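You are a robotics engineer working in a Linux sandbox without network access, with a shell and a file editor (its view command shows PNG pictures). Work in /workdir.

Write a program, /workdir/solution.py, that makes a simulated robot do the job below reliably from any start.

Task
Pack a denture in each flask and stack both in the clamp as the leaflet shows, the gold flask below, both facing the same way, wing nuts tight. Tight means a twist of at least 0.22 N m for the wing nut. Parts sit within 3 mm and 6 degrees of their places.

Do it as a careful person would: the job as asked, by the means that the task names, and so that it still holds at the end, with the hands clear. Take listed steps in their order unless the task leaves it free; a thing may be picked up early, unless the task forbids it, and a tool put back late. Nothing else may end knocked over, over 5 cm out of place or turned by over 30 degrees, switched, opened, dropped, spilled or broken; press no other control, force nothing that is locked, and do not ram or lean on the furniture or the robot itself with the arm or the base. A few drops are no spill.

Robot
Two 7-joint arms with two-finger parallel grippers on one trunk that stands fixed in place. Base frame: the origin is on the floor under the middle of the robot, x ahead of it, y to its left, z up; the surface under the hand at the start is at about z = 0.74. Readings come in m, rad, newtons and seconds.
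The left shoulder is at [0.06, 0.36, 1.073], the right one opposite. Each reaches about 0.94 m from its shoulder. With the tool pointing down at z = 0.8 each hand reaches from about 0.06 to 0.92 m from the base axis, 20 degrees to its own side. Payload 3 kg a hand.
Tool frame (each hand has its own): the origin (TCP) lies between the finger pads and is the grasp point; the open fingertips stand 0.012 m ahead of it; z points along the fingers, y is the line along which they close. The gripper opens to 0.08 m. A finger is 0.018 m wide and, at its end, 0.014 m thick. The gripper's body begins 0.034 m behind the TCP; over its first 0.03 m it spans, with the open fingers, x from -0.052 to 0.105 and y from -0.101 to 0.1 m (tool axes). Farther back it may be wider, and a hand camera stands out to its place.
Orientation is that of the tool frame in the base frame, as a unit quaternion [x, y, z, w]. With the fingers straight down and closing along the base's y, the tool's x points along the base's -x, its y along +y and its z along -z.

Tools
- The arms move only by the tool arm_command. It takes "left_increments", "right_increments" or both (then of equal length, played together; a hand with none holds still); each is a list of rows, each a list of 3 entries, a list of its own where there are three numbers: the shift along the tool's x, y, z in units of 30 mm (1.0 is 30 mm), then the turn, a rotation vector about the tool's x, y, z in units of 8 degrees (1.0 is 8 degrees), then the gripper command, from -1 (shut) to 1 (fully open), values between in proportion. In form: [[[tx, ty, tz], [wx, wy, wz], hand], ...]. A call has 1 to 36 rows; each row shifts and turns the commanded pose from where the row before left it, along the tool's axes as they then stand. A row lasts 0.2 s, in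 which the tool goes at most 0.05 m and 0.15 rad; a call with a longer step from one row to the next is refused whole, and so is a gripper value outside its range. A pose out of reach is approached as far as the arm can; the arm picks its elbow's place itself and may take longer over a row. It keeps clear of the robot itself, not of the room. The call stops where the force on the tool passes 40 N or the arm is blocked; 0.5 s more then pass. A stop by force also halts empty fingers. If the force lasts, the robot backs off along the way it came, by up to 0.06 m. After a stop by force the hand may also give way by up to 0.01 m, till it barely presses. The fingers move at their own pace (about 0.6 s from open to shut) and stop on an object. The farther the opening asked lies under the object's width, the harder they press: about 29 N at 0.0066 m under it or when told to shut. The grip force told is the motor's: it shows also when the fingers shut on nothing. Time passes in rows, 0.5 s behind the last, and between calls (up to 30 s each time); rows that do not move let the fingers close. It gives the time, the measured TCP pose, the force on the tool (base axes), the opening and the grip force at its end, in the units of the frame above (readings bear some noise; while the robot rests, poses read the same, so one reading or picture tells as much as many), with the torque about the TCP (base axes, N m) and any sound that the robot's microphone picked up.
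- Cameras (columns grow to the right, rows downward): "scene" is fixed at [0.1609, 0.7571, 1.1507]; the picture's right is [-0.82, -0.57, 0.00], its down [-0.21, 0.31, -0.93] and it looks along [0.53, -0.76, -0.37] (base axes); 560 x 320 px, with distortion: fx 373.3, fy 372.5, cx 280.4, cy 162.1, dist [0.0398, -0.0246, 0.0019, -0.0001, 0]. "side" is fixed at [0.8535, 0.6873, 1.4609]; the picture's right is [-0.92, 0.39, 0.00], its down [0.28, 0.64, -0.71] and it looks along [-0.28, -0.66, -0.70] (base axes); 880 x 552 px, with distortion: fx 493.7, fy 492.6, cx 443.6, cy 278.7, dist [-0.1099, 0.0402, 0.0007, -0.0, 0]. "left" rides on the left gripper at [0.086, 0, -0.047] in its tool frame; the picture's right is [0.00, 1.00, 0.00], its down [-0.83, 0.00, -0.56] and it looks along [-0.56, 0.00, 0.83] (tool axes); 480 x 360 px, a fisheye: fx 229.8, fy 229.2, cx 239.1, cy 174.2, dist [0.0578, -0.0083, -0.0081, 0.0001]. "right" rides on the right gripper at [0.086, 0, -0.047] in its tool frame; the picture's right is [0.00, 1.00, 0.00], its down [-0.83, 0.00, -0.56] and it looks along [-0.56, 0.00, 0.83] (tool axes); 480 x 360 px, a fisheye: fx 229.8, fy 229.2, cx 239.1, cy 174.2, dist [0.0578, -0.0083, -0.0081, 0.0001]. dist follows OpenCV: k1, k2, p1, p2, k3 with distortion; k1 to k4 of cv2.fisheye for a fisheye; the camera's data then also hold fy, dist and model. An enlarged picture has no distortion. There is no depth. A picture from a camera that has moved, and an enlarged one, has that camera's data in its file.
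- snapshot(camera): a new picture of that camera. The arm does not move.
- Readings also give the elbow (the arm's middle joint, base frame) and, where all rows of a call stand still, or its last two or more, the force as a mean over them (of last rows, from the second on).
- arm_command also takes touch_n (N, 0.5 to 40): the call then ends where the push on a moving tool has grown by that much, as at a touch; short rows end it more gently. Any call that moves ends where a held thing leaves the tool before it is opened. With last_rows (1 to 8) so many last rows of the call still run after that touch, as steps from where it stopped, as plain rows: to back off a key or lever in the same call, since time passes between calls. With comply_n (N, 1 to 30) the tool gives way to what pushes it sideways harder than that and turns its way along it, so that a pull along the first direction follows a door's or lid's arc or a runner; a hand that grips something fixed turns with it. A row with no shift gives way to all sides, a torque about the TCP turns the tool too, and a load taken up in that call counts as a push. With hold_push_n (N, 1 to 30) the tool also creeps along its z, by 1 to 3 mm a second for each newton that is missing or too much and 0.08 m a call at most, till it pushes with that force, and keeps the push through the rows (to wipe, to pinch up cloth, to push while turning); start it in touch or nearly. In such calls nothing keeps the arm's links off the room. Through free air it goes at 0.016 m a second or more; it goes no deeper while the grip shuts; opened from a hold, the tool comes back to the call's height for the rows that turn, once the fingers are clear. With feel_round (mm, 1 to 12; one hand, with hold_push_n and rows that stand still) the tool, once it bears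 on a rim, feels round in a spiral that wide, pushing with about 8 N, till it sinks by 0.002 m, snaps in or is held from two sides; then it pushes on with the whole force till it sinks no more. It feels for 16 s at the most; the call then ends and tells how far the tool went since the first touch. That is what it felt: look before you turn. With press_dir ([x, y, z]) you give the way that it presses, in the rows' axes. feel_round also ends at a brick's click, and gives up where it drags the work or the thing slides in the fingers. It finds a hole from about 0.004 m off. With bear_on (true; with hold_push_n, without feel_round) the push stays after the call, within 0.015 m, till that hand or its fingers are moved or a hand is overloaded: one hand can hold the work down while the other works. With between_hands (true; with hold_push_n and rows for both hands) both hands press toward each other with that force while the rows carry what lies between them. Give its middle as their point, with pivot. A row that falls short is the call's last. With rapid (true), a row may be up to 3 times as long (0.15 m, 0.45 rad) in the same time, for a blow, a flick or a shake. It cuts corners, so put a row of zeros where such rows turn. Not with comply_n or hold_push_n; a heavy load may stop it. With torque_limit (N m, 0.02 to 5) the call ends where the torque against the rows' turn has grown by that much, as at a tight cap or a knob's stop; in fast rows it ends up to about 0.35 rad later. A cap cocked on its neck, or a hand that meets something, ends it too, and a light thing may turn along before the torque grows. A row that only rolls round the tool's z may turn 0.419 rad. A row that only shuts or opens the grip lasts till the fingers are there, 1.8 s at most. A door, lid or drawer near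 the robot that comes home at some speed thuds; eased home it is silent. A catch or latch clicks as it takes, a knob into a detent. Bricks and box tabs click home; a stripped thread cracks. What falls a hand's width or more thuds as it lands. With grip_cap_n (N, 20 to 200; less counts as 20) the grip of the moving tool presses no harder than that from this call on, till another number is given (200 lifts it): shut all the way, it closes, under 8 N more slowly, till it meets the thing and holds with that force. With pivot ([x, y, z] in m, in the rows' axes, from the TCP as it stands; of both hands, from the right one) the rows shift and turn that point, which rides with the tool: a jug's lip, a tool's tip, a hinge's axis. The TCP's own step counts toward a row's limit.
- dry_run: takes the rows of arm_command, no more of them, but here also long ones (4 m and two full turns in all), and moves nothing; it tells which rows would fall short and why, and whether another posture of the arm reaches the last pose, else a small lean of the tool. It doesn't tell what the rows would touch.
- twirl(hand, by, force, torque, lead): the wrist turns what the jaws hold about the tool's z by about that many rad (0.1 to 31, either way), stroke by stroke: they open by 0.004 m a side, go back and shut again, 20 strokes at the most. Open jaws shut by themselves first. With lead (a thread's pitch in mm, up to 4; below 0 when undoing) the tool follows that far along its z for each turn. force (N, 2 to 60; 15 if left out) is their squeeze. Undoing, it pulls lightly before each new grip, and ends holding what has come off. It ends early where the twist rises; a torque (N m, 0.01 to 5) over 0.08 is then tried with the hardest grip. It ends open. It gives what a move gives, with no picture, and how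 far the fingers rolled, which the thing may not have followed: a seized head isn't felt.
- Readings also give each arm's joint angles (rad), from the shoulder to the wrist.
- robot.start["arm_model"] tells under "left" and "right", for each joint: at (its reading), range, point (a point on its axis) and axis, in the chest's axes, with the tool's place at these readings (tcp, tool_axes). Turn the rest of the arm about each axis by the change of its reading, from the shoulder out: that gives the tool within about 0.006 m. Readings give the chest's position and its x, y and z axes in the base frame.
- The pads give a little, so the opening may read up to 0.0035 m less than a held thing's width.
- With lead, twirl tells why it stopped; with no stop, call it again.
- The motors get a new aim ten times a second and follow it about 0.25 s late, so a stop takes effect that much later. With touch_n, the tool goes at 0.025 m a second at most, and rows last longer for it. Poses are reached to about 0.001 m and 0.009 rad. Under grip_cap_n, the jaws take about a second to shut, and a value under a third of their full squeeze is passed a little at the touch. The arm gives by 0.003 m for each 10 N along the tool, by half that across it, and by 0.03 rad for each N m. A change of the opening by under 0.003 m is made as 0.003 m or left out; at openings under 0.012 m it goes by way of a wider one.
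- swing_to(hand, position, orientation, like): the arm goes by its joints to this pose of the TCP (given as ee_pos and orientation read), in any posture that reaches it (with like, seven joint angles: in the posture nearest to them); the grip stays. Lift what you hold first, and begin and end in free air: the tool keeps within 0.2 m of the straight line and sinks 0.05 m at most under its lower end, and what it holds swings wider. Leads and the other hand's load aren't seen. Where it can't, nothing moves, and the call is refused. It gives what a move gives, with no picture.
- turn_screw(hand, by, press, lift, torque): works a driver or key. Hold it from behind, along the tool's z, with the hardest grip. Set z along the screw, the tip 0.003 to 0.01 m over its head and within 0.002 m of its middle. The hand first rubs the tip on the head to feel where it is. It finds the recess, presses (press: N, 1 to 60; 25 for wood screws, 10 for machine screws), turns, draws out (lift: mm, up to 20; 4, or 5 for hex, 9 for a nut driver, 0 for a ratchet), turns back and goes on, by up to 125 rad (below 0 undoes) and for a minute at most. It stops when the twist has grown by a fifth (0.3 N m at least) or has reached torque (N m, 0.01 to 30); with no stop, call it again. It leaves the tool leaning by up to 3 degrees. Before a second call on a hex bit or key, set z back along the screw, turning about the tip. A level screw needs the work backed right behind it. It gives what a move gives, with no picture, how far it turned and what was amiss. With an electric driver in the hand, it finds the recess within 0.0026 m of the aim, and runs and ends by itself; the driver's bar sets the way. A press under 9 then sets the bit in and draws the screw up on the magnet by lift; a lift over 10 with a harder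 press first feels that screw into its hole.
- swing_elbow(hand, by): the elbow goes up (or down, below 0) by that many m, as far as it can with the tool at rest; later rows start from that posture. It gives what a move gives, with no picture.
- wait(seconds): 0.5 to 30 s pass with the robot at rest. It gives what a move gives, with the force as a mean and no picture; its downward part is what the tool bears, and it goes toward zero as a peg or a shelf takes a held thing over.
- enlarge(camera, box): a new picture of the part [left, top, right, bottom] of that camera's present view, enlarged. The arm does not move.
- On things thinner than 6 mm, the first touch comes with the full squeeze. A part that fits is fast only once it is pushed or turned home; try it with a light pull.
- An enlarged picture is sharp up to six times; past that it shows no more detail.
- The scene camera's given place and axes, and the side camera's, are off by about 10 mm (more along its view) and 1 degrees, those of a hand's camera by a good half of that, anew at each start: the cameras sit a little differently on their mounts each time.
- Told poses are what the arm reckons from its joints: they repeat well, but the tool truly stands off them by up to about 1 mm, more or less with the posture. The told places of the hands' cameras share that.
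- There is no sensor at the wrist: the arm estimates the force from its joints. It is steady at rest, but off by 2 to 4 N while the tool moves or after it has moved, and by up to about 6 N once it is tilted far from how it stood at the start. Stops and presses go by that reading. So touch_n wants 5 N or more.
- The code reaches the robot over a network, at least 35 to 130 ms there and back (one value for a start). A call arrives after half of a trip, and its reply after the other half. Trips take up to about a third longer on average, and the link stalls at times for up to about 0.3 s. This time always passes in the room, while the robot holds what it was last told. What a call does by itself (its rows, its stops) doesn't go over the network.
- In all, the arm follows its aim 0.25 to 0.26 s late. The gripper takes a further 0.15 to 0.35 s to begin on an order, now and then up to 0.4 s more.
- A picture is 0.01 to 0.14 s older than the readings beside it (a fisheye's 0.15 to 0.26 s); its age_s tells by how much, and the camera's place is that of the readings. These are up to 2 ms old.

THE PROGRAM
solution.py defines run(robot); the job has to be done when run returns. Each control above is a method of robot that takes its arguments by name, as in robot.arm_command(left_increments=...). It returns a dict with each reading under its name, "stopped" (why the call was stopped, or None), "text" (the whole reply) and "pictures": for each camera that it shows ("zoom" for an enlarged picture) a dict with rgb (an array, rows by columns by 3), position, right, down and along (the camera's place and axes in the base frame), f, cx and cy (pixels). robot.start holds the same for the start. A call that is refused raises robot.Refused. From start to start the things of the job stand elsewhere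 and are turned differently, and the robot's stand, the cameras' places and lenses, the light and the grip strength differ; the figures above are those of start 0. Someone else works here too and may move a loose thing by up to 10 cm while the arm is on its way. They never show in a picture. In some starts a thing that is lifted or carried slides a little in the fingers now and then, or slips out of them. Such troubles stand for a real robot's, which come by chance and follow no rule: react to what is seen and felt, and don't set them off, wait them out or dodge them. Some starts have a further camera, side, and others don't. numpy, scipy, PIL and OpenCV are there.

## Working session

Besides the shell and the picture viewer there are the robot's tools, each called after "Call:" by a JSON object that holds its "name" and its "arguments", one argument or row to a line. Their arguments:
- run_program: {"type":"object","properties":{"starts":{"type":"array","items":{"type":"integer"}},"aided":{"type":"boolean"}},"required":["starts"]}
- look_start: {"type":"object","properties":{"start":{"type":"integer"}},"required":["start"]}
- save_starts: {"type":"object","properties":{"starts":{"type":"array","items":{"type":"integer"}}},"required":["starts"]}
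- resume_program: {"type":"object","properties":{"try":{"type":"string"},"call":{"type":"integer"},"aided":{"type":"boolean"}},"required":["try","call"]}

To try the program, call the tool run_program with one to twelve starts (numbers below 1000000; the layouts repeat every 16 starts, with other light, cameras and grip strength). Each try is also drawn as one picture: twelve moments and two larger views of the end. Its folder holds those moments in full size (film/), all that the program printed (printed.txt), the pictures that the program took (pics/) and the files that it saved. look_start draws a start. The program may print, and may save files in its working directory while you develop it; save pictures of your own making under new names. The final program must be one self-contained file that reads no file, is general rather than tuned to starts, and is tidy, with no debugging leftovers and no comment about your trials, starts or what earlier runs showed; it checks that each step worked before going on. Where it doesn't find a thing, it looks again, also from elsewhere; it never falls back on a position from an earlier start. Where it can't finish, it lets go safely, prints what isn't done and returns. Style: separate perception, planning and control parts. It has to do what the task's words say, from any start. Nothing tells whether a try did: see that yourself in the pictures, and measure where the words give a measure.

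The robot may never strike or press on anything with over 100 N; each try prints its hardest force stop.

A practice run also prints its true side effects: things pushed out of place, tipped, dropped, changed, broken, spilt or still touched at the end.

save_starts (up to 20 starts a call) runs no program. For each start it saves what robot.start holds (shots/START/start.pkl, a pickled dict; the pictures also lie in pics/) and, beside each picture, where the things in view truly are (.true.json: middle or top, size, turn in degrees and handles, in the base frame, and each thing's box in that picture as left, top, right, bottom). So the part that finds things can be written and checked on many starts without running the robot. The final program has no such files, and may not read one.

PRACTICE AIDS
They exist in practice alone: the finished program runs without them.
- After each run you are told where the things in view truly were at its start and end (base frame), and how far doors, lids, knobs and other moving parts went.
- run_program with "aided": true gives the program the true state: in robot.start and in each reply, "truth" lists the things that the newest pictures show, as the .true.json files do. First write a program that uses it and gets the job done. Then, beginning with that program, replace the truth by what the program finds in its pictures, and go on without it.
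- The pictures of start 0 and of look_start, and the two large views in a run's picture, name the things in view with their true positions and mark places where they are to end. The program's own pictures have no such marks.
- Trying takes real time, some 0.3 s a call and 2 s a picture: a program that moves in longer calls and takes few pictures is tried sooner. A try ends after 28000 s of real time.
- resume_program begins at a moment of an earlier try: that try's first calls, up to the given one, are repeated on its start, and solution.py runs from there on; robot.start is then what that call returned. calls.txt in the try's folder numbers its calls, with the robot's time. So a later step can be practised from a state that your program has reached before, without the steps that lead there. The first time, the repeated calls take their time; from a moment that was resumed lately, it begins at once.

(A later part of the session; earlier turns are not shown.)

```bash
cd /workdir && cat src/00_head.py src/30_plan.py
```

```text
"""Pack two denture flasks, stack them in the clamp and tighten the wing nuts.

Sections: geometry, shapes, perception, planning, control, and the job itself.
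Poses are 4 x 4 matrices in metres; shapes are drawn in millimetres.
"""

import itertools
from collections import Counter
from contextlib import suppress
from dataclasses import dataclass, replace
from functools import cache, cached_property

import cv2
import numpy as np
from scipy.ndimage import map_coordinates
from scipy.optimize import least_squares
from scipy.spatial import cKDTree
from scipy.spatial.transform import Rotation

MM = 0.001
DEG = np.pi / 180
TABLE_Z = 0.74
SIDES = ("left", "right")


# =============================================================================
# Geometry
# =============================================================================

def shift(x=0.0, y=0.0, z=0.0):
    pose = np.eye(4)
    pose[:3, 3] = x, y, z
    return pose


def turn(x=0.0, y=0.0, z=0.0):
    """The pose that turns by the rotation vector (x, y, z)."""
    pose = np.eye(4)
    pose[:3, :3] = cv2.Rodrigues(np.array([x, y, z], float))[0]
    return pose


def pose_of(rotation, position):
    pose = shift(*position)
    pose[:3, :3] = rotation
    return pose


def inverse(pose):
    return pose_of(pose[:3, :3].T, -pose[:3, :3].T @ pose[:3, 3])


def apply(pose, points):
    return np.asarray(points) @ pose[:3, :3].T + pose[:3, 3]


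def unit(vectors):
    return vectors / (np.linalg.norm(vectors, axis=-1, keepdims=True) + 1e-15)


def wrap(angle, period=2 * np.pi):
    return (angle + period / 2) % period - period / 2


def yaw_of(pose):
    return np.arctan2(pose[1, 0] - pose[0, 1], pose[0, 0] + pose[1, 1])


def tilt_of(pose):
    return np.arccos(np.clip(pose[2, 2], -1, 1))


def turn_between(first, second):
    """The rotation vector, in outer axes, that takes one pose to another."""
    return Rotation.from_matrix(second[:3, :3] @ first[:3, :3].T).as_rotvec()


def distance(first, second):
    return np.linalg.norm(first[:3, 3] - second[:3, 3])


def nudged(pose, move=(0, 0, 0), spin=(0, 0, 0)):
    """A pose moved, and turned about its own origin, both in outer axes."""
    return pose_of(turn(*spin)[:3, :3] @ pose[:3, :3], pose[:3, 3] + move)


def raised(pose, height):
    return nudged(pose, (0, 0, height))


def at_least(pose, z):
    return raised(pose, max(z - pose[2, 3], 0))


def levelled(pose, z):
    return shift(*pose[:2, 3], z) @ turn(z=yaw_of(pose))


# =============================================================================
# Planning
# =============================================================================

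DOWN = turn(y=np.pi)                    # the tool pointing down, its camera toward the robot
OUTWARD = {"left": 1, "right": -1}
PARKED = np.array([0.38, 0.38, 1.06])   # where the left hand waits, the right one opposite
MEETING = shift(0.5, 0, 1.12)           # where a part passes from hand to hand
UPPER_ARM, UPPER_CRANK = 0.3266, 14.63 * DEG
FOREARM, FOREARM_CRANK = 0.3928, 12.13 * DEG
WRIST_RISE, WRIST_OFFSET = 0.207, 0.088
ROLL_MIDDLE, ROLL_SPAN = -0.785, 2.7    # of the last joint, a margin left
PAD_TIP, PAD_HALF_WIDTH = 12 * MM, 9 * MM
THREAD_LEAD = 1.25 * MM / (2 * np.pi)
POST_TOP = TABLE_Z + POST_HEIGHT * MM
HAND_BOXES = MM * np.array([
    [(-23, -101, -100), (23, 101, -34)],    # palm
    [(-32, -40, -104), (32, 40, -64)],      # flange
    [(-53, -16, -88), (0, 16, -46)],        # block opposite the camera
    [(20, -5, -105), (90, 5, -55)],         # camera stalk
    [(73, -12, -76), (106, 12, -34)],       # camera
    [(-26, -88, -140), (26, 88, -100)]])    # guiding grip


def finger_boxes(gap):
    one = MM * np.array([[(-9, 0, -6.5), (9, 14.5, 11)], [(-10, 8, -15), (10, 21, -6.5)],
                         [(-10.5, 11, -36), (10.5, 25.5, -15)]]) + (0, gap / 2, 0)
    return np.concatenate([one, np.sort(one * (1, -1, 1), axis=1)])


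def box_corners(boxes):
    return np.array([corner for box in boxes for corner in itertools.product(*box.T)])


def box_clearance(boxes, points):
    """The least distance of points (one in each column) from any of the boxes."""
    return (abs(points - boxes.mean(1)[..., None]) - np.ptp(boxes, axis=1)[..., None] / 2).max(1).min(initial=1.0)


def cylinder_clearance(middle, axis, radius, half_length, points):
    points = points - middle[:, None]
    along = axis @ points
    return np.maximum(np.sqrt(abs((points ** 2).sum(0) - along ** 2)) - radius, abs(along) - half_length).min(initial=1.0)


HAND_CORNERS = box_corners(HAND_BOXES)


def shoulder_of(side):
    return np.array([0.06, 0.36 * OUTWARD[side], 1.073])


class Posture:
    """How an arm, elbow upright, stands for a pose of its tool."""

    def __init__(self, side, tool):
        mirror, axis = OUTWARD[side], tool[:3, 2]
        flange = tool[:3, 3] - WRIST_RISE * axis - shoulder_of(side)

        def solve(roll):
            """For angles of the last joint: how far the wrist's hinge is off square to the forearm, and the rest."""
            link = -np.outer(np.cos(roll), tool[:3, 0]) - np.outer(mirror * np.sin(roll), tool[:3, 1])
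            hinge = np.outer(np.cos(roll), tool[:3, 1]) - np.outer(mirror * np.sin(roll), tool[:3, 0])
            x, y, z = (flange - WRIST_OFFSET * link).T
            bearing, rise, stretch = np.arctan2(y, x), np.arctan2(z, np.hypot(x, y)), np.sqrt(x * x + y * y + z * z)
            upper, lower = (np.arccos(np.clip((near ** 2 + stretch ** 2 - far ** 2) / (2 * near * stretch), -1, 1))
                            for near, far in ((UPPER_ARM, FOREARM), (FOREARM, UPPER_ARM)))
            lift, pitch = np.pi / 2 - rise - upper - UPPER_CRANK, rise - lower - FOREARM_CRANK
            forearm = np.stack([np.cos(bearing) * np.cos(pitch), np.sin(bearing) * np.cos(pitch), np.sin(pitch)], 1)
            twist = np.arctan2(hinge[:, 2] / np.cos(pitch), hinge[:, 1] * np.cos(bearing) - hinge[:, 0] * np.sin(bearing))
            joints = np.stack([-mirror * bearing, lift, 0 * roll, np.pi / 2 - lift - pitch, -mirror * twist,
                               np.arctan2((forearm * link).sum(1), forearm @ axis), roll], 1)
            return (forearm * hinge).sum(1), joints, stretch, link, hinge, forearm

        rolls, step = np.linspace(ROLL_MIDDLE - np.pi, ROLL_MIDDLE + np.pi, 49, retstep=True)
        miss = solve(rolls)[0]
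        roots = np.flatnonzero(miss[:-1] * miss[1:] <= 0)
        _, joints, stretch, *axes = solve(rolls[roots] - step * miss[roots] / np.diff(miss)[roots])
        roll = abs(joints[:, 6] - ROLL_MIDDLE)
        across = max(-mirror * tool[1, 3], 0)
        apart = np.linalg.norm((flange + shoulder_of(side) - PARKED * (1, -mirror, 1))[:2])
        allowed = ((stretch > 0.22) & (stretch < 0.708) & (roll < ROLL_SPAN) & (joints[:, 5] > -0.4)
                   & (abs(joints[:, 4]) < 2.0) & (across < 0.14) & (apart > 0.235))
        strain = ((np.maximum(stretch - 0.66, 0) / 0.04) ** 2 + (np.maximum(roll - 2.0, 0) / 0.45) ** 2
                  + (np.maximum(abs(joints[:, 4]) - 0.8, 0) / 0.6) ** 2 + 3 * across)
        best = np.argmin(strain - 1000 * allowed)
        self.reachable, self.stretch, self.strain, self.joints = allowed[best], stretch[best], strain[best], joints[best]
        self.link, hinge, self.forearm = (vectors[best] @ tool[:3, :3] for vectors in axes)
        self.hinge = -mirror * hinge        # toward the side on which the forearm bulges

    def clearance(self, points):
        """The least distance of points, given in the tool frame, from the wrist and the forearm."""
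        axis = np.array([0, 0, 1.0])
        flange = -WRIST_RISE * axis
        wrist = flange - WRIST_OFFSET * self.link
        solids = [(flange, axis, 0.045, 0.11), ((flange + wrist) / 2, axis, 0.048, 0.05),
                  (wrist + 0.035 * self.hinge, self.hinge, 0.049, 0.092),
                  (wrist - 0.1 * self.forearm + 0.085 * self.hinge, self.forearm, 0.046, 0.1),
                  (wrist - 0.2 * self.forearm, self.forearm, 0.06, 0.1)]
        return min(cylinder_clearance(*solid, points) for solid in solids) if points.size else 1.0


class Surroundings:
    """The obstacles that matter to a hand at work near a point."""

    def __init__(self, obstacles, point, margin=2.5 * MM):
        apart, height = np.linalg.norm(obstacles[:, :2] - point[:2], axis=1), obstacles[:, 2] - TABLE_Z
        self.close = obstacles[apart < 0.11]
        self.near = obstacles[(apart < 0.2) & (height > 0.008)]
        self.tall = obstacles[(apart < 0.5) & (height > 0.07)]
        self.margin, self.costs = margin, {}

    def cost(self, side, tool, gap):
        """How awkward a pose of the tool is; infinite if it is out of reach or the arm would touch something."""
        key = side, gap, *np.round(tool.ravel(), 4)
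        if key not in self.costs:
            self.costs[key] = self.assess(side, tool, finger_boxes(gap))
        return self.costs[key]

    def assess(self, side, tool, fingers):
        def local(points, above=0.0):
            return np.ascontiguousarray(apply(inverse(tool), points[points[:, 2] > above]).T)

        _, rightmost, hand_z = apply(tool, HAND_CORNERS).min(0)
        finger_z = tool[2, 3] + (fingers * tool[2, :3]).min(1).sum(1).min()
        if min(finger_z + 2.5 * MM, hand_z) < TABLE_Z + self.margin or rightmost < BENCH[0, 1] - 0.01:
            return np.inf
        finger_room = box_clearance(fingers, local(self.close, finger_z - 0.5 * MM))
        posture = finger_room > self.margin - 2.2 * MM and Posture(side, tool)
        if not (posture and posture.reachable):
            return np.inf
        room = min(hand_z - TABLE_Z + 3 * MM, box_clearance(HAND_BOXES, local(self.near, hand_z - 0.014)),
                   posture.clearance(local(self.tall)))
        above = room > self.margin and Posture(side, at_least(tool, POST_TOP + 0.08))
        if not above or above.stretch > 0.712:
            return np.inf
        return (posture.strain + min(6 * (above.joints[6] - posture.joints[6]) ** 2, 6) + 4 * max(-tool[2, 0], 0)
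                + 4 * max(1 - finger_room / 0.005, 0) ** 2 + 6 * max(1 - room / 0.014, 0) ** 2 + 12 * max(1 - room / 0.006, 0))


@dataclass(frozen=True)
class Grip:
    """A way to pinch a part, in its frame, in millimetres and degrees."""
    at: tuple               # the middle between the two contacts
    direction: float        # along which the fingers close
    width: float
    height: float           # how far the pinched faces reach above the contacts
    depth: float            # how far the fingertips may reach below them
    cost: float = 0.0
    under: bool = False     # whether the hand comes from the part's underside

    def frames(self):
        """The two poses, half a turn apart, of a tool that stands square on the contacts."""
        return [shift(*np.array(self.at) * MM) @ turn(z=(self.direction + flip) * DEG) @ (np.eye(4) if self.under else DOWN)
                for flip in (-90, 90)]


def wall_grips(z, height, depth, narrow):
    """Pinches of a flask's wall; its narrow facets cost extra."""
    facets = [(0, 38.6, 90, 0), (0, -38.6, 90, narrow)]
    for side in (-1, 1):
        facets += [(side * 18.8, -35.3, side * -68.7, 2 * narrow), (side * 32.4, -25.8, side * -40.6, 2 * narrow),
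                   (side * 42.6, 10, 0, narrow)]
    return [Grip((x, y, z), direction, 7, height, depth, cost) for x, y, direction, cost in facets]


def ridge_grips(z, depth, extra):
    return [Grip((0, 1, z), 90, 45.5 + extra, 2.5, depth), Grip((0, 8, z), 0, 51 + extra, 2.5, depth, 0.3)] + [
        Grip((side * -3.9, 3.2, z), side * -50.7, 53.5 + extra, 2.5, depth, 0.2) for side in (-1, 1)]


def round_grips(z, width, height, depth, cost=0.0):
    return [Grip((0, 0, z), direction, width, height, depth, cost) for direction in range(0, 180, 15)]


GRIPS = {
    BOTTOM: wall_grips(23, 3, 8.5, 0.5),
    TOP: wall_grips(32.5, 1, 3.7, 2.5),
    LID: [Grip((0, 0, 15.5), 90, 14.8, 1.5, 3), Grip((0, 0, 15.5), 0, 32.8, 1.5, 3, 0.5)],
    MOULD: ridge_grips(23.5, 3.4, 0),
    DENTURE: ridge_grips(5.5, 3.8, 5.4),
    DISC: round_grips(9, 12, 2, 4.2),
    BAR: [Grip((x, 0, 6), 90, 40, 2, 4.5, abs(x) / 7) for x in range(-60, 61, 15)],
    SPRING: round_grips(15, 18, 4, 12),
    WASHER: round_grips(3.5, 24, 3, 2.8),
    BOARD: [replace(grip, at=(x, y, 14)) for grip in round_grips(14, 6.2, 2, 3.4) for x, y in PEGS[:4]],
    NUT: [Grip((0, 0, 5), 90, 17, 4, 4.2), Grip((0, 0, 16.5), 0, 36.2, 2, 12, 1.0)],
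}
UNDER_GRIPS = {kind: [replace(grip, under=True) for grip in grips] for kind, grips in {
    BOTTOM: [Grip((0, 26.7, 4), 90, 34, 4, 4)],
    TOP: [Grip((x, y, 12), direction, 15, 5, 4)
          for x, y, direction in ((0, 35.5, 90), (0, -34.5, 90), (-38.3, 10, 0), (38.3, 10, 0))],
    LID: [Grip((0, 0, 3.5), 90, 70, 2.5, 2.4)],
    MOULD: [Grip((0, 0, 7), 90, 68, 6, 6)],
    DENTURE: ridge_grips(4, 4, 5.4),
    DISC: round_grips(2, 40, 2, 3),
    BAR: GRIPS[BAR],
}.items()}


@dataclass
class Pinch:
    """How a part is taken: where the tool stands, and how the part then sits in the tool frame."""
    side: str
    grip: Grip
    tool: np.ndarray
    held: np.ndarray
    opening: float
    cost: float

    @property
    def way_up(self):
        """The steepest way in which the pads slide off the part."""
        return unit((0, 0, 1) - self.tool[2, 1] * self.tool[:3, 1])


def release_opening(grip):
    return max(grip.width + 6, 14) * MM


def distrust(thing, tool):
    """What it costs to reach for a thing much as in a try that failed."""
    return sum(15 * max(1 - np.linalg.norm(turn_between(tool, failed)) / (30 * DEG), 0)
               for failed in thing.failures if distance(tool, failed) < 0.025)


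def pinches(thing, grip, attitudes, offsets):
    """Ways to realise a grip. An attitude is a lean about the pads' axis and two skews of that axis, in degrees."""
    at = np.array(grip.at) * MM
    slacks = [(5, 2.5)] + [(10, 0.0)] * (grip not in UNDER_GRIPS[BOTTOM])       # a finger barely fits in the slot
    ground = thing.pose if thing.kind.small else shift(z=TABLE_Z)               # a large part has floors of its own
    depths = (1, 4, 9) if tilt_of(ground) > 8 * DEG else (grip.depth, 0.6 * grip.depth)
    if grip.under:
        ground = raised(ground, thing.kind.height) @ DOWN
    depths = {min(depth * MM, apply(ground, at)[2] - TABLE_Z - 0.6 * MM) for depth in depths}
    for square, (lean, spin, skew) in itertools.product(grip.frames(), attitudes):
        on_thing = square @ turn(skew * DEG, 0, spin * DEG) @ turn(y=lean * DEG)
        tool = thing.pose @ on_thing
        rise_x, rise_y, rise_z = (ground @ on_thing)[2, :3]
        if max(rise_z, tool[2, 2]) > -np.cos(61 * DEG) or abs(rise_y) > 0.6:
            continue
        sides = [side for side in SIDES if Posture(side, tool @ shift(z=-PAD_TIP)).reachable]
        awkward = (grip.cost + min((lean / 25) ** 2, 5) + (abs(spin) + abs(skew)) / 4 + 3 * (1 + rise_z) + 8 * abs(rise_y)
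                   + distrust(thing, tool))
< truncated lines 343-355 >
...ing what onward(pinch, limit) asks for letting it go."""
    if not thing.kind.period and tilt_of(thing.pose) > 4 * DEG:
        thing.pose = thing.pose @ turn(z=np.arctan2(thing.pose[2, 1], thing.pose[2, 0]))
    skews = list(itertools.product((0, 7), range(-21, 22, 7))) if thing.kind.small else [(0, 0)]
    plain = [(lean, 0, 0) for lean in (0, -10, 10, -22, 22, -35, 35)], (0, 3.5)
    fine = [(lean, *skew) for lean in range(-180, 180, 5) for skew in skews], (0, -3.5, 3.5, -6.5, 6.5)
    origin = Surroundings(obstacles, thing.middle)
    grips = (UNDER_GRIPS if thing.overturned else GRIPS)[thing.kind][:1 if square else None]
    best, best_cost = None, np.inf
    for search in [([(0, 0, 0)], (0,))] if square else (plain, fine):
        choices = [pinch for grip in grips for pinch in pinches(thing, grip, *search)]
        for pinch in sorted(choices, key=lambda pinch: pinch.cost):
            if pinch.cost > best_cost - 0.3:
                break
            cost = pinch.cost + origin.cost(pinch.side, pinch.tool, pinch.opening)
            if cost < best_cost:
                cost += onward(pinch, best_cost - cost)
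            if cost < best_cost:
                best, best_cost = replace(pinch, cost=cost), cost
        if best_cost < 10:
            break
    return best


class Places:
    """Poses in which a part may be let go, as (pose, cost) pairs."""

    def __init__(self, poses, obstacles, margin=2.5 * MM):
        self.poses = poses
        self.around = cache(lambda x, y: Surroundings(obstacles, (x, y), margin))

    def best(self, side, grip, held, limit=np.inf):
        """The cost and pose that suit a part held so; no pose if none costs less than the limit."""
        chosen = None
        for pose, cost in self.poses:
            if cost < limit:
                cost += self.around(*pose[:2, 3].round(2)).cost(side, pose @ inverse(held), release_opening(grip))
            if cost < limit:
                limit, chosen = cost, pose
        return (np.inf if chosen is None else limit), chosen

    def cost(self, pinch, limit):
        return self.best(pinch.side, pinch.grip, pinch.held, limit)[0]


def twins(kind, pose):
    """The poses in which a part may be let go for a seat, with costs. Some fall shut from a slant, as on a hinge."""
    edge, height = {DISC: (20, 0), LID: (42, 6.8)}.get(kind, (0, 0))
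    targets = []
    for slant in (0, -7, 7, -11, 11, -15, 15) if edge else (0,):
        hinge = shift(0, -np.sign(slant) * edge * MM, height * MM)
        targets += [(pose @ hinge @ turn(x=slant * DEG) @ inverse(hinge) @ turn(z=yaw), abs(slant) / 4 + slant / 30)
                    for yaw in np.arange(0, 2 * np.pi - 1e-6, kind.period or 15 * DEG)]
    return targets


def free_spots(side, obstacles, radius, count=5):
    """Bare places on the table that an arm reaches with ease, the best first."""
    spots = grid_moves((0.16, 0.2), 0.02, np.eye(3)[:2]) + (0.55, 0.14 * OUTWARD[side], TABLE_Z)
    room = cKDTree(obstacles[:, :2]).query(spots[:, :2])[0] - radius
    headroom = cKDTree(obstacles[obstacles[:, 2] > TABLE_Z + 0.05, :2]).query(spots[:, :2])[0]
    merit = np.minimum(room, 0.04) + 0.5 * np.minimum(headroom, 0.14) - 0.15 * np.maximum(abs(spots[:, 1]), 0.08)
    usable = room > min(0.008, room.max() - MM)
    chosen = []
    for spot in spots[usable][np.argsort(-merit[usable])]:
        if len(chosen) < count and all(np.linalg.norm(spot - other) > 0.11 for other in chosen):
            chosen.append(spot)
    return chosen


def landings(kind, grip, held):
    """Poses over the origin in which a part held so can be let go on a table, with costs; the flattest first."""
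    hand = np.vstack([HAND_CORNERS, box_corners(finger_boxes(release_opening(grip)))])
    options = []
    for lean in np.arange(-60, 61, 2.5):
        tool = DOWN @ turn(y=lean * DEG)
        pose = tool @ held
        foot, lowest = kind.foot(pose), apply(tool, hand)[:, 2].min() - 0.1 * MM
        options.append((shift(*-apply(pose, kind.mesh.middle)[:2], -min(foot, lowest)) @ pose,
                        abs(tilt_of(pose) / DEG - 180 * grip.under) / 3 + (lean / 40) ** 2 + 300 * max(foot - lowest, 0)))
    return sorted(options, key=lambda option: option[1])


def resting_places(side, thing, grip, held, obstacles):
    """Where a part held so can be stood on the table."""
    spots = free_spots(side, obstacles, thing.kind.mesh.radius + 0.01)
    poses = [(shift(*spot) @ turn(z=yaw * DEG) @ pose, 3 * cost + 0.4 * rank)
             for pose, cost in landings(thing.kind, grip, held)[:20]
             for rank, spot in enumerate(spots) for yaw in range(0, 360, 30)]
    return Places([(pose, cost + distrust(thing, pose @ inverse(held))) for pose, cost in poses], obstacles, 0)


def plan_detour(thing, obstacles):
    """The easiest way to take a thing and stand it on the table. A spring on its side may be stood on either end."""
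    def plan(pose):
        guise = replace(thing, pose=pose)
        pinch = plan_pinch(guise, obstacles, lambda pinch, _: landings(thing.kind, pinch.grip, pinch.held)[0][1])
        return pinch, guise.pose

    poses = [thing.pose]
    if thing.kind is SPRING and tilt_of(thing.pose) > 70 * DEG:
        poses.append(thing.pose @ shift(z=SPRING.height) @ DOWN)
    best, thing.pose = min(map(plan, poses), key=lambda option: option[0].cost if option[0] else np.inf)
    return best


def plan_handover(side, kind, grip, held):
    """How the other hand can take a part that is held by its underside: the pose of the giving tool, and the pinch."""
    other = SIDES[side == SIDES[0]]
    giving = finger_boxes(release_opening(grip))
    takes = []
    for take in GRIPS[kind]:
        opening = (take.width + 14) * MM
        for frame in take.frames():
            frame = frame @ shift(z=take.depth * MM - PAD_TIP)
            room = min(box_clearance(giving, apply(held @ frame, box_corners(finger_boxes(gap))).T)
                       for gap in (take.width * MM, opening))
            if room > 3 * MM:
                takes.append(Pinch(other, take, frame, inverse(frame), opening, take.cost + 5 * max(1 - room / 0.03, 0)))
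    best, best_cost = None, np.inf
    for roll in np.arange(0, 360, 20) * DEG:
        pose = MEETING @ turn(x=OUTWARD[side] * np.pi / 2) @ turn(z=roll) @ shift(*-kind.mesh.middle)
        offer = Posture(side, pose @ inverse(held))
        for take in takes if offer.reachable else ():
            posture = Posture(other, pose @ take.tool)
            cost = take.cost + sum(arm.strain + abs(arm.joints[6] - ROLL_MIDDLE) / 2 for arm in (offer, posture))
            if posture.reachable and cost < best_cost:
                best, best_cost = (pose @ inverse(held), replace(take, tool=pose @ take.tool, cost=cost)), cost
    return best


def hemmed_in(thing, detour):
    """Whether its surroundings leave no way to take a thing, or for the bar or a small part only a risky one."""
    limit = 9 if thing.kind is BAR else 16 if thing.kind.small else np.inf
    return detour is None or detour.cost > limit and detour.cost > plan_detour(replace(thing), np.zeros((0, 3))).cost + 5


def plan_haul(thing, sledge, scene, moves, limit):
    """How to slide a flat part, the sledge, by one of the moves so that a thing then costs less than the limit to take.

    The thing is the sledge itself, or lies on or against it.
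    """
    riders = [sledge] + scene.riders(sledge, 0.5)
    cargo = highest(np.vstack([part.surface[:0 if part is thing else None] for part in riders]), 3 * MM)
    staying = scene.obstacles(thing, *riders)
    heavy = cKDTree(scene.obstacles(sledge, *(part for part in scene.loose if part.kind.small))[:, :2])
    best, best_cost = None, np.inf
    for move in moves:
        moved = replace(sledge, pose=nudged(sledge.pose, move))
        pushed = [part for part in scene.loose if part.kind.small and part not in riders and part.overlap(moved) > 0]
        if thing in pushed or heavy.query(moved.surface[:, :2])[0].min() < 3 * MM:
            continue
        pose = nudged(thing.pose, move * (thing in riders))
        if thing not in riders and tilt_of(pose) < 75 * DEG:
            pose = levelled(pose, TABLE_Z)
        after = plan_detour(replace(thing, pose=pose, failures=()), np.vstack([staying, cargo + move]))
        there = Surroundings(staying, moved.middle)
        pinch = after and after.cost < limit and plan_pinch(sledge, scene.obstacles(sledge), lambda pinch, _: np.mean(
            [there.cost(pinch.side, nudged(pinch.tool, share * move), pinch.opening) for share in (0.15, 0.33, 0.66, 1)]))
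        if pinch and after.cost + pinch.cost + 4 * len(pushed) < best_cost:
            best, best_cost = (pinch, move), after.cost + pinch.cost + 4 * len(pushed)
    return best


def plan_sweep(thing, obstacles, length=0.035):
    """How shut fingers can push a thing toward the open: the side, and the tool's first and last pose."""
    body = thing.surface
    foot, top = body[:, 2].min(), body[:, 2].max()
    before, after = Surroundings(np.vstack([obstacles, body]), thing.middle), Surroundings(obstacles, thing.middle)
    low, tall = (cKDTree(obstacles[obstacles[:, 2] > z, :2]) for z in (foot + 4 * MM, TABLE_Z + 0.06))
    tips = box_corners(finger_boxes(0)[::3])
    leans = [np.eye(4)] + [turn(*rim * lean * DEG) for lean in (15, 30, 45) for rim in circle(1, count=8)]
    options = []
    for way in np.arange(0, 360, 30) * DEG:
        ahead = turn(z=way)[:3, 0]
        track = thing.middle[:2] + np.outer((0, length / 2, length), ahead[:2])
        room, headroom = low.query(track)[0] - thing.kind.mesh.radius, tall.query(track)[0]
        if room[1:].min() < min(room[0], 0) + MM:
            continue
        gain = 200 * min(room[2], 0.02) + 100 * (headroom[2] - headroom[0]) - 2 * ahead[0]
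        for z, lean, quarter in itertools.product(np.linspace(foot + 3.5 * MM, top - 3 * MM, 3), leans, range(4)):
            tool = lean @ turn(z=way + quarter * np.pi / 2) @ DOWN
            corners = apply(tool, tips)
            back = ((body[body[:, 2] > z - 4 * MM] - thing.middle) @ ahead).min() - (corners @ ahead).max() - 4 * MM
            start = shift(*(thing.middle + back * ahead)[:2], z - corners[:, 2].min()) @ tool
            options.append((300 * (z - foot) + 10 * (1 - lean[2, 2]) + distrust(thing, start) - gain, start, ahead))
    best, best_cost = None, np.inf
    for (cost, start, ahead), side in itertools.product(sorted(options, key=lambda option: option[0]), SIDES):
        end = nudged(start, (length + 4 * MM) * ahead)
        for around, tool in ((before, start), (after, end)):
            if cost < best_cost:
                cost += around.cost(side, raised(tool, -3.4 * MM), 0)
        if cost < best_cost:
            best, best_cost = (side, start, end), cost
    return best


def middle_spin(side, point):
    """The spin of a tool at this point that leaves the last joint in the middle of its range."""
    x, y, _ = point - shoulder_of(side)
    return np.arctan2(y, x) + OUTWARD[side] * ROLL_MIDDLE


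def lean_and_spin(side, tool):
    """A tool's attitude as a lean from the vertical and a spin that the last joint can follow."""
    axis = np.cross((0, 0, -1), tool[:3, 2])
    lean = unit(axis) * np.arccos(np.clip(-tool[2, 2], -1, 1))
    middle = middle_spin(side, tool[:3, 3])
    return np.r_[lean[:2], middle + wrap(yaw_of(turn(*-lean) @ tool @ DOWN) - middle)]


class Linkage:
    """An arm's joints, as the robot describes them."""

    def __init__(self, side, start):
        self.side, self.chest = side, shift(*start["chest position"])
        self.model = {name: np.array(values) for name, values in start["arm_model"][side].items()}

    def tool_at(self, joints):
        pose = self.chest
        for point, axis, angle in zip(self.model["point"], self.model["axis"], joints - self.model["at"]):
            pose = pose @ shift(*point) @ turn(*axis * angle) @ shift(*-point)
        return pose @ pose_of(self.model["tool_axes"].T, self.model["tcp"])

    def joints_near(self, tool, like, stiffness=0.3):
        """Joint angles, off their ends and like the given ones, that come nearest to a pose; stiffness weighs its attitude."""
        def miss(joints):
            pose = self.tool_at(joints)
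            return np.r_[(pose - tool)[:3, 3], stiffness * turn_between(tool, pose), 0.005 * (joints - wished)]

        low, high = self.model["range"].T
        wished = np.clip(like, low + 0.25, high - 0.25)
        return least_squares(miss, wished, bounds=(low + 0.2, high - 0.2)).x

    def joints_for(self, tool, bound_for):
        """Joint angles for a pose, such that the arm goes on from there to another with its elbow upright."""
        return self.joints_near(tool, Posture(self.side, bound_for).joints)

    def way(self, start, end):
        """The tool's poses while the joints go straight from one posture to another."""
        return [self.tool_at(joints) for joints in np.linspace(start, end, 14)[1:-1]]


def plan_stroke(side, nut):
    """Where the tool takes a nut on its post, and how far the wrist can then turn it."""
    last = middle_spin(side, nut[:3, 3]) - np.pi / 2
    angle = (yaw_of(nut) - last - 0.7) % np.pi + 0.7
    return shift(*nut[:3, 3]) @ shift(z=PAD_TIP + 2.5 * MM) @ turn(z=last + angle) @ DOWN, angle


def path_between(side, start, end, step, turn_step=0.13):
    """Poses along a straight line, the wrist turning the way that keeps it off its limit."""
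    first, last = (np.r_[pose[:3, 3], lean_and_spin(side, pose)] for pose in (start, end))
    if abs(wrap(last[5] - first[5])) < 1.0:
        last[5] = first[5] + wrap(last[5] - first[5])
    count = int(max(distance(start, end) / step, np.linalg.norm(last[3:] - first[3:]) * 1.05 / turn_step)) + 1
    return [shift(*state[:3]) @ turn(*state[3:5]) @ turn(z=state[5]) @ DOWN
            for state in np.linspace(first, last, count + 1)[1:]]


@dataclass
class Step:
    """One picture of the leaflet: a part, and how it sits on the part of an earlier step."""
    kind: Kind
    colour: str
    support: int            # how many steps back; 0 for the clamp
    rise: float             # above the support's foot, mm
    entry: float = 0.0      # how far above its seat the part first meets the stack, mm
    posts: tuple = ()       # the posts that it slides over


def leaflet_steps():
    steps = []
    for colour, support, rise in (("gold", 0, 14), ("silver", 1, 11.8)):
        steps += [Step(BOTTOM, colour, support, rise, 8), Step(DISC, "gold", 1, 8.8, 5), Step(MOULD, "gold", 2, 13, 20),
                  Step(DENTURE, "red", 1, 19.3, 8), Step(TOP, colour, 4, 27, 23), Step(LID, colour, 1, 29.2, 7)]
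    steps.append(Step(BAR, "any", 1, 11.8, posts=(0, 1)))
    steps += [Step(SPRING, "red", 1 + post, 11.8, posts=(post,)) for post in (0, 1)]
    steps += [Step(WASHER, "silver", 2, 22, posts=(post,)) for post in (0, 1)]
    return steps + [Step(NUT, "gold", 2, 14.4, posts=(post,)) for post in (0, 1)]
```

```bash
cd /workdir && cat src/40_arm.py
```

```text
# =============================================================================
# Control
# =============================================================================

class Mishap(Exception):
    """Something turned out other than planned; the job looks again and retries."""


class OutOfReach(Mishap):
    """An arm fell short of its goal."""


@dataclass
class Load:
    """What a hand holds, and its pose in the tool frame."""
    thing: Thing
    grip: Grip
    pose: np.ndarray


class Arm:
    def __init__(self, robot, side):
        self.robot, self.side = robot, side
        self.reply = robot.start
        self.lens = robot.snapshot(camera=side)["pictures"][side]
        self.linkage = Linkage(side, robot.start)
        self.mount = NOMINAL_MOUNT
        self.opening = self.gap
        self.load = None

    def reading(self, name):
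        return np.array(self.reply[f"{self.side}_{name}"])

    @property
    def gap(self):
        return float(self.reading("finger_gap"))

    @property
    def joints(self):
        return self.reading("joint angles")

    @property
    def tool(self):
        return pose_of(Rotation.from_quat(self.reading("orientation")).as_matrix(), self.reading("ee_pos"))

    @property
    def hand(self):
        """The triangles of the palm and the fingers, a little enlarged, in the tool frame."""
        return np.concatenate([PALM.triangles, Mesh(finger_faces(self.gap - 1.5 * MM)).triangles * (1.05, 1.03, 1.1)])

    @property
    def pushing(self):
        return np.linalg.norm(self.reading("force")) > 14

    def send(self, steps, **guards):
        """Play steps given in the tool frame. Returns whether a guard or an obstacle ended them early."""
        jaws = float(np.clip(self.opening / 0.04 - 1, -1, 1))
        rows = [[(step[:3, 3] / 0.03).tolist(), (turn_between(np.eye(4), step) / (8 * DEG)).tolist(), jaws]
                for step in steps]
        for first in range(0, len(rows), 36):
            if self.take_reply(self.robot.arm_command(**{f"{self.side}_increments": rows[first:first + 36]}, **guards)):
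                return True
        return False

    def take_reply(self, reply):
        """Note the readings after a motion. Returns why it was stopped, if it was."""
        self.reply = reply
        if self.load:
            thing = self.load.thing
            thing.pose = self.tool @ self.load.pose
            if self.gap < min(0.3 * self.load.grip.width, 2.5) * MM:
                self.load = None
                raise Mishap(f"the {thing.kind.name} slipped out of the fingers")
            if "left the tool" in (reply["stopped"] or ""):
                self.send([np.eye(4)] * 6)
                raise Mishap(f"the {thing.kind.name} slid in the fingers")
        return reply["stopped"]

    def move(self, *waypoints, step=0.045, **guards):
        """Go through the waypoints. Without guards, being stopped is a mishap."""
        poses = [self.tool]
        for waypoint in waypoints:
            poses += path_between(self.side, poses[-1], waypoint, step)
        stopped = self.send([inverse(here) @ there for here, there in zip(poses, poses[1:])], **guards)
        if stopped and not guards:
            raise Mishap(f"the {self.side} arm was stopped: {self.reply['stopped']}")
        if not stopped and distance(self.tool, poses[-1]) > 10 * MM:
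            raise OutOfReach(f"the {self.side} arm can't reach its goal")
        return stopped

    def creep(self, *waypoints):
        """Go slowly where there is little room, and stop at a touch."""
        if self.move(*waypoints, step=0.01, touch_n=14) or self.pushing:
            raise Mishap(f"something is in the way of the {self.side} hand")

    def settle(self, goal, tolerance=0.4 * MM):
        """Go to a pose in free air, correcting what the joints' friction leaves over."""
        for _ in range(4):
            self.move(goal, step=0.025)
            if self.pushing:
                raise Mishap(f"something is in the way of the {self.side} hand")
            if np.linalg.norm((self.tool - goal)[:2, 3]) < tolerance and distance(self.tool, goal) < 1.5 * MM:
                return
        if distance(self.tool, goal) > 3 * MM:
            raise OutOfReach(f"the {self.side} arm can't reach its goal")

    def clear_height(self, tool):
        """The height at which a tool of this attitude, and its load, pass over the posts."""
        points = HAND_CORNERS
        if self.load:
            points = np.vstack([points, apply(self.load.pose, self.load.thing.kind.mesh.corners)])
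        return max(POST_TOP + 0.025 - (points @ tool[2, :3]).min(), POST_TOP + 0.055)

    def rise_to(self, height, step=0.045):
        """Go straight up; at the end of a joint or of the reach, go on by the joints and let the hand turn."""
        goal = at_least(self.tool, height)
        if distance(self.tool, goal) < 4 * MM:
            return
        try:
            self.move(goal, step=step)
        except OutOfReach:
            joints = self.linkage.joints_near(goal, self.joints, 0.04)
            self.swing(self.linkage.tool_at(joints), joints)

    def swing(self, goal, joints):
        """Go by the joints to a pose, or as near to it as they come; by rows along that way if that is refused."""
        for pose in (goal, self.linkage.tool_at(joints)):
            with suppress(self.robot.Refused):
                if self.take_reply(self.robot.swing_to(hand=self.side, position=pose[:3, 3].tolist(), like=joints.tolist(),
                                                       orientation=Rotation.from_matrix(pose[:3, :3]).as_quat().tolist())):
                    raise Mishap(f"the {self.side} arm was stopped: {self.reply['stopped']}")
                return
        self.move(*(at_least(pose, self.clear_height(pose)) for pose in self.linkage.way(self.joints, joints)), goal)

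    def travel(self, goal, bound_for=None):
        """Go up, over everything, and down to the goal, in a posture that suits the pose that is to follow."""
        bound_for = goal if bound_for is None else bound_for
        height = max(self.clear_height(self.tool), self.clear_height(goal))
        self.rise_to(height)
        joints = self.linkage.joints_for(at_least(goal, height), bound_for)
        if np.linalg.norm((self.tool - goal)[:2, 3]) < 0.11 and abs(joints - self.joints).max() < 0.5:
            self.move(at_least(goal, height), goal, step=0.025)
            return
        sag = max(0, *(self.clear_height(pose) - pose[2, 3] for pose in self.linkage.way(self.joints, joints)))
        self.rise_to(self.tool[2, 3] + sag)
        above = raised(at_least(goal, height), sag)
        self.swing(above, self.linkage.joints_for(above, bound_for))
        if distance(self.tool, goal) > 4 * MM or not self.load and abs(self.gap - self.opening) > 2 * MM:
            self.move(goal, step=0.02)

    def park(self):
        goal = shift(*PARKED * (1, OUTWARD[self.side], 1)) @ DOWN
        if distance(self.tool, goal) > 0.04:
            self.travel(goal)

    def open_to(self, opening):
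        self.opening, self.load = opening, None
        self.send([np.eye(4)])

    def close_on(self, thing, pinch, way):
        """Come the last bit from the given direction and shut the fingers on a thing."""
        self.settle(nudged(pinch.tool, 0.022 * way), 0.8 * MM)
        self.move(*(nudged(pinch.tool, rest * MM * way) for rest in (3, 1, 0)), step=0.004, touch_n=9)
        if distance(self.tool, pinch.tool) > 2.5 * MM:
            raise Mishap(f"something is in the way of the {thing.kind.name}")
        self.open_to(0)
        if not -4.5 < self.gap / MM - pinch.grip.width < 5:
            raise Mishap(f"the fingers missed the {thing.kind.name}")
        self.load = Load(thing, pinch.grip, inverse(self.tool) @ pinch.tool @ pinch.held)

    def enlarge(self, middle, half):
        """A picture of a square part of the hand camera's view."""
        height, width = self.lens["rgb"].shape[:2]
        middle = np.clip(middle, half, (width - half, height - half))
        shot = self.robot.enlarge(camera=self.side, box=[*(middle - half).tolist(), *(middle + half).tolist()])
        shot = shot["pictures"]["zoom"]
        axes = Rotation.from_matrix(np.stack([shot["right"], shot["down"], shot["along"]], 1)).as_matrix()
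        tool = pose_of(axes @ NOMINAL_MOUNT[:3, :3].T, self.reading("ee_pos"))
        return Picture(shot["rgb"], shot["f"], (shot["cx"], shot["cy"]), tool @ self.mount, apply(tool, self.hand))

    def sees(self, tool, points):
        """The share of the points that neither the hand nor its load would hide, with the tool in this pose."""
        triangles = np.concatenate([self.hand, apply(self.load.pose, self.load.thing.kind.mesh.triangles)])
        return 1 - hidden(apply(inverse(tool @ self.mount), points), apply(inverse(self.mount), triangles)).mean()

    def look(self, points, margin):
        """A picture that frames the points with a margin round them."""
        points = (points[:, None] + grid_moves([margin] * 3, margin) * 0.8).reshape(-1, 3)
        local = apply(inverse(self.tool @ self.mount), points)
        angles = np.minimum(np.arctan2(np.hypot(local[:, 0], local[:, 1]), local[:, 2]), 1.2)
        angles *= np.polyval([*self.lens["dist"][::-1], 1], angles ** 2)
        pixels = unit(local[:, :2]) * angles[:, None] * self.lens["f"] + (self.lens["cx"], self.lens["cy"])
        low, high = np.clip([pixels.min(0), pixels.max(0)], (35, 10), (445, 325))
        half = np.clip((high - low).max() / 2, 40, 130)
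        return self.enlarge(np.minimum((low + high) / 2, (445 - half, 325 - half)), half)

    def look_at(self, thing, margin=8 * MM):
        return self.look(apply(thing.pose, thing.kind.mesh.corners), margin)

    def calibrate(self):
        """Find where the hand's camera really sits by looking at the fingers."""
        for lean in (50, 35, 20):
            self.move(shift(0.36, 0.22 * OUTWARD[self.side], 1.06) @ turn(y=lean * DEG) @ DOWN)
            shots = []
            for opening in (0.02, 0.08):
                self.open_to(opening)
                self.open_to(opening)
                for finger in (-1, 1):
                    picture = self.enlarge((self.lens["cx"] + finger * 2350 * (opening / 2 + 0.01), 280), 65)
                    shots.append((Picture(picture.rgb, picture.focal, picture.centre, NOMINAL_MOUNT), self.gap))
            fit = calibrate_mount(shots)
            if fit.score > 0.7:
                self.mount = fit.pose
                return
        raise Mishap(f"the {self.side} camera doesn't show the fingers")

    def survey(self, offset):
        """Triples of pictures that cover this arm's half of the bench."""
        self.opening = 0.08
        triples = []
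        for x, y, lean, row in ((0.42, 0.115, 18, 110), (0.58, 0.115, 14, 110), (0.69, 0.115, 0, 125),
                                (0.72, 0.34, 2, 120), (0.58, 0.34, 14, 110), (0.42, 0.34, 18, 110)):
            wider = 8 * (y > 0.3)       # so that tall things at the bench's edge show
            triples.append([])
            for back, aside in ((0, 0), (0, 0.04), (0.04, 0)):
                eye = shift(x - back - offset, (y + aside - offset) * OUTWARD[self.side], 1.09)
                self.travel(eye @ turn(y=lean * DEG) @ DOWN @ shift(*-NOMINAL_MOUNT[:3, 3]))
                triples[-1].append(self.enlarge((240 + 2 * wider * OUTWARD[self.side], row), 100 + wider))
        return triples

    def check_load(self, blockers):
        """Measure how the load sits in the fingers."""
        kind, believed = self.load.thing.kind, self.load.pose
        pinch = apply(believed, np.array(self.load.grip.at) * MM)

        def look(margin):
            picture = self.look_at(self.load.thing, margin)
            return picture.variant(blockers, picture.pose @ inverse(self.mount))

        def search(picture, sags, span, play):
            guesses = [shift(*pinch) @ turn(x * DEG, y * DEG) @ shift(*-pinch) @ believed for x, y in sags]
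            return locate(kind.mesh, [picture], guesses, (span, 2 * MM, span),
                          [span / 8, 0.3 * MM, span / 5, play, play, 2 * DEG], 4, np.array(self.load.grip.at) * MM)

        close = look(7 * MM)
        fits = [search(close, [(0, 0)], 3 * MM, play) for play in (0.02 * DEG, 3 * DEG)]
        if plainest(fits).score < 0.55:
            wide = look(18 * MM)
            fits += [search(wide, [(0, 0)], 12 * MM, 0.5 * DEG),
                     search(wide, itertools.product(range(-21, 22, 7), range(-42, 43, 7)), 12 * MM, 4 * DEG)]
        fit = plainest(fits)
        if fit.score < (0.36 if fit is fits[0] else 0.46):
            raise Mishap(f"the {kind.name} can't be made out in the fingers")
        self.load.pose = nearest_twin(kind, fit.pose, believed)
        self.load.thing.pose = self.tool @ self.load.pose
```

```bash
cd /workdir && sed -n 1,260p src/50_job.py
```

```text
class Worker:
    """Finds, takes and sets down parts with both arms."""

    LEEWAY = 42 * MM                # how far the peg board may end from its place

    def __init__(self, robot):
        self.robot = robot
        self.arms = {side: Arm(robot, side) for side in SIDES}
        self.scene = Scene()
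        self.surveys = 0
        self.handled = None         # the thing that was reached for last
        self.hauled = np.zeros(3)   # how far the peg board has been slid

    def call_arm(self, side):
        """An arm with the bench to itself."""
        for other in self.arms.values():
            if other.side != side:
                other.park()
        return self.arms[side]

    def survey(self):
        offset = 0.015 * (self.surveys % 3)
        self.surveys += 1
        self.scene.read_survey([triple for side in SIDES for triple in self.call_arm(side).survey(offset)])

    def unblocked(self, pictures, thing, absent=None):
        return [picture.variant(self.scene.blockers(thing, absent)) for picture in pictures]

    def check_load(self, arm):
        arm.check_load(self.scene.blockers(arm.load.thing))

    def track(self, thing, pictures, span, floor=0.45):
        """Update a thing's pose from pictures. It keeps its height, and a round thing its turn about its own axis."""
        pictures = self.unblocked(pictures, thing)
        level = tilt_of(thing.pose) < 4 * DEG
        yaws = (0, -6, 6) if span > 8 * MM and thing.kind.period else (0,)
        fit = locate(thing.kind.mesh, pictures, [thing.pose @ turn(z=yaw * DEG) for yaw in yaws],
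                     (span, span, 2 * MM * (len(pictures) > 1)), FLAT_DOUBT if level else FREE_DOUBT, 2, (0, 0, 0))
        fit = plainest([polish(thing.kind.mesh, pictures, pose) for pose in (fit.pose, thing.pose)])
        if fit.score < floor:
            raise Mishap(f"the {thing.kind.name} isn't where it was")
        pose, sight = nearest_twin(thing.kind, fit.pose, thing.pose), thing.middle - pictures[-1].eye
        rise = thing.kind.foot(pose) - thing.kind.foot(thing.pose)
        thing.pose = levelled(pose, thing.pose[2, 3]) if level else nudged(pose, -rise * sight / sight[2])

    def view(self, point, radius):
        """Enlarged pictures of a place from two sides."""
        arm = self.call_arm("left" if point[1] > 0 else "right")
        arm.opening = 0.08
        x, y, _ = point - shoulder_of(arm.side)
        pictures = []
        for aside in (-0.05, 0.05):
            arm.travel(shift(*shoulder_of(arm.side)[:2], 1.01) @ turn(z=np.arctan2(y, x))
                       @ shift(np.clip(np.hypot(x, y) + 0.02, 0.34, 0.74), aside) @ DOWN)
            pictures.append(arm.look(point[None], radius))
        return pictures

    def inspect(self, thing, span=8 * MM):
        """Whether a close look confirms a part near its place; it also settles how the part lies."""
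        pictures = self.view(thing.middle, thing.kind.mesh.radius + span + 12 * MM)
        fit = fit_anyhow(thing.kind, self.unblocked(pictures, thing), thing.middle, (span, span, min(span, 20 * MM)))
        found = replace(thing, pose=grounded(thing.kind, fit.pose))
        beneath = [shows_through(found, other, self.unblocked(pictures, other, thing))
                   for other in self.scene.things if other is not thing and other.overlap(found) > 0.3]
        least = 0.72 if self.scene.floats(found) else 0.45 if thing.kind.small else 0.5
        floor = max([least] + [score + 0.05 for score in beneath])
        unmistakable = fit.score > 0.65 and not thing.kind.small and not thing.kind.two_coloured
        if fit.score < floor or not unmistakable and colour_share(thing.kind, thing.colour, fit.pose, pictures) < 0.25:
            return False
        thing.pose, thing.score = found.pose, fit.score
        return True

    def grasp(self, thing, pinch):
        """Shut the fingers on a thing, looking at it on the way down."""
        arm, self.handled = self.call_arm(pinch.side), thing
        on_thing = inverse(thing.pose) @ pinch.tool
        arm.opening = pinch.opening
        thing.failures += (pinch.tool,)
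        arm.travel(raised(pinch.tool, 0.1), pinch.tool)
        self.track(thing, [arm.look_at(thing, 15 * MM)], 12 * MM)
        arm.creep(nudged(thing.pose @ on_thing, 0.03 * pinch.way_up))
        self.track(thing, [arm.look_at(thing)], 4 * MM)
        arm.close_on(thing, replace(pinch, tool=thing.pose @ on_thing), pinch.way_up)
        thing.failures = ()
        return arm

    def pick(self, thing, pinch):
        """Take a thing and lift it clear of its neighbours."""
        arm = self.grasp(thing, pinch)
        arm.move(nudged(arm.tool, 0.02 * pinch.way_up), step=0.005)
        arm.move(raised(arm.tool, 0.04), step=0.015)
        self.check_load(arm)
        return arm

    def turn_over(self, giver):
        """Pass a part that is held by its underside to the other hand, and return that arm."""
        load = giver.load
        plan = plan_handover(giver.side, load.thing.kind, load.grip, load.pose)
        if plan is None:
            raise Mishap(f"no way to turn the {load.thing.kind.name} over")
        offer, pinch = plan
        taker = self.arms[pinch.side]
        taker.opening = pinch.opening
        giver.travel(offer)
        self.check_load(giver)
        pinch.tool = load.thing.pose @ inverse(pinch.held)
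        spare, opening = taker, pinch.opening
        try:
            taker.travel(pinch.tool @ shift(z=-0.12), pinch.tool)
            taker.creep(pinch.tool @ shift(z=-0.03))
            taker.close_on(load.thing, pinch, -pinch.tool[:3, 2])
            spare, opening = giver, release_opening(load.grip)
        finally:
            spare.open_to(opening)
            spare.move(spare.tool @ shift(z=-0.14), step=0.01)
            spare.park()
        self.check_load(taker)
        return taker

    def lower(self, arm, target, force):
        """Lower the load onto its target. Returns how far above it the load came to rest."""
        arm.move(raised(arm.tool, target[2, 3] - arm.load.thing.pose[2, 3] - 2.5 * MM), step=0.0025, touch_n=force)
        return arm.load.thing.pose[2, 3] - target[2, 3]

    def insert(self, arm, seat):
        """Lower the load into its seat, feeling round for the way in where it catches."""
        for _ in range(3):
            if self.lower(arm, seat, 12) < 2.8 * MM:
                return
            arm.send([np.eye(4)] * 2, hold_push_n=8, feel_round=3)
            arm.move(raised(arm.tool, 2 * MM))
        raise Mishap(f"the {arm.load.thing.kind.name} won't go home")

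    def let_go(self, arm):
        arm.open_to(release_opening(arm.load.grip))
        arm.move(raised(arm.tool, 0.03), step=0.01)

    def put_down(self, arm):
        """Stand the load on a bare place of the table, as nearly level as can be."""
        thing, grip, held = arm.load.thing, arm.load.grip, arm.load.pose
        _, place = resting_places(arm.side, thing, grip, held, self.scene.obstacles(thing)).best(arm.side, grip, held)
        if place is None:
            raise Mishap(f"no room for the {thing.kind.name}")
        tool = place @ inverse(held)
        thing.failures += (tool,)
        arm.travel(raised(tool, 0.06), tool)
        self.lower(arm, place, 8)
        self.let_go(arm)
        thing.pose, thing.failures = place, ()

    def haul(self, thing, detour):
        """Slide the bar, or the peg board by a small part, if that makes the part much easier to take. Returns whether it did."""
        if thing.kind is BAR:
            sledge, moves = thing, np.outer((-0.16, -0.11, -0.07, 0.07, 0.11, 0.16), thing.pose[:3, 0] * (1, 1, 0))
        else:
            sledge = next((part for part in self.scene.loose
                           if thing.kind.small and part.kind is BOARD and distance(part.pose, thing.pose) < 0.11), None)
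            moves = np.c_[circle(self.LEEWAY)[::3], np.zeros(8)] - self.hauled
        moves = moves[np.linalg.norm(moves, axis=1) > 0.02]
        plan = sledge and plan_haul(thing, sledge, self.scene, moves, detour.cost - 5 if detour else np.inf)
        if not plan:
            return False
        riders = self.scene.riders(sledge, 0.5)
        arm = self.grasp(sledge, plan[0])
        before = arm.tool
        try:
            arm.move(nudged(before, plan[1]), step=0.003, touch_n=15)
        finally:
            move = (arm.tool - before)[:3, 3] * (1, 1, 0)
            self.hauled += move * (sledge.kind is BOARD)
            for rider in riders:
                rider.pose = nudged(rider.pose, move)
            arm.open_to(plan[0].opening)
        return True

    def sweep(self, thing, detour):
        """Push a thing that can't be taken toward the open with shut fingers. Returns whether it did."""
        plan = (thing.failures or not detour) and plan_sweep(thing, self.scene.obstacles(thing))
        if not plan:
            return False
        side, start, end = plan
        arm, self.handled = self.call_arm(side), thing
        arm.opening = 0
        arm.travel(raised(start, 0.1), start)
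        planned = thing.middle
        thing.failures += (start,)
        arm.creep(raised(start, 0.035))
        self.track(thing, [arm.look_at(thing)], 6 * MM)
        start, end = (nudged(tool, (thing.middle - planned) * (1, 1, 0)) for tool in (start, end))
        arm.creep(raised(start, 0.025), start)
        arm.move(end, step=0.003, touch_n=9)
        thing.pose, thing.failures = nudged(thing.pose, 0.9 * (arm.tool - start)[:3, 3]), ()
        return True

    def loosen(self, thing):
        """Make room round a thing that is hemmed in. Returns the easiest way to take it then."""
        pinch = plan_detour(thing, self.scene.obstacles(thing))
        for remedy in (self.haul, self.sweep, self.sweep):
            if hemmed_in(thing, pinch) and remedy(thing, pinch):
                if not self.inspect(thing, 30 * MM):
                    raise Mishap(f"the {thing.kind.name} isn't where it was pushed")
                pinch = plan_detour(thing, self.scene.obstacles(thing))
        return pinch

    def set_aside(self, thing):
        """Stand a thing on a bare place, the right way up, to take it again from there."""
        pinch = self.loosen(thing)
        if pinch is None:
            raise Mishap(f"no way to take the {thing.kind.name}")
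        arm = self.pick(thing, pinch)
        self.put_down(self.turn_over(arm) if pinch.grip.under else arm)
        if not self.inspect(thing, 20 * MM):
            raise Mishap(f"the {thing.kind.name} isn't where it was put")

    def empty_hands(self):
        for arm in self.arms.values():
            if arm.load:
                if arm.tool[2, 3] < POST_TOP + 0.03:
                    arm.rise_to(arm.tool[2, 3] + 0.03, step=0.005)
                with suppress(Mishap):
                    self.check_load(arm)
                self.put_down(arm)
            elif arm.opening == 0:
                arm.open_to(arm.gap + 8 * MM)


# =============================================================================
# The job
# =============================================================================

class Job(Worker):
    ATTEMPTS = 12

    def __init__(self, robot):
        super().__init__(robot)
        self.steps = leaflet_steps()
        self.setbacks = 0           # mishaps in the present step
        self.done = False

    def post(self, index):
        return Thing(POST, "silver", self.scene.clamp.pose @ shift((2 * index - 1) * POST_X * MM, 0, POST_HEIGHT * MM))

    def support_of(self, step):
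        return self.scene.stack[-step.support] if step.support else self.scene.clamp

    def seat_of(self, step, posts=None):
        seat = raised(self.support_of(step).pose, step.rise * MM)
        if step.posts:
            tips = np.array([post.pose[:3, 3] for post in posts or map(self.post, step.posts)])
            x, y, _ = tips[-1] - tips[0]
            seat = shift(*tips.mean(0)[:2], seat[2, 3]) @ turn(z=np.arctan2(y, x))
        return seat

    def targets(self, thing, seat):
        """The first flask may face either way."""
        return twins(thing.kind if self.scene.stack else CLAMP, seat)

    def find(self, step):
        """A loose part for this step, from among its own flask's parts; unless plain to see, it is looked at closely."""
        scene = self.scene
```

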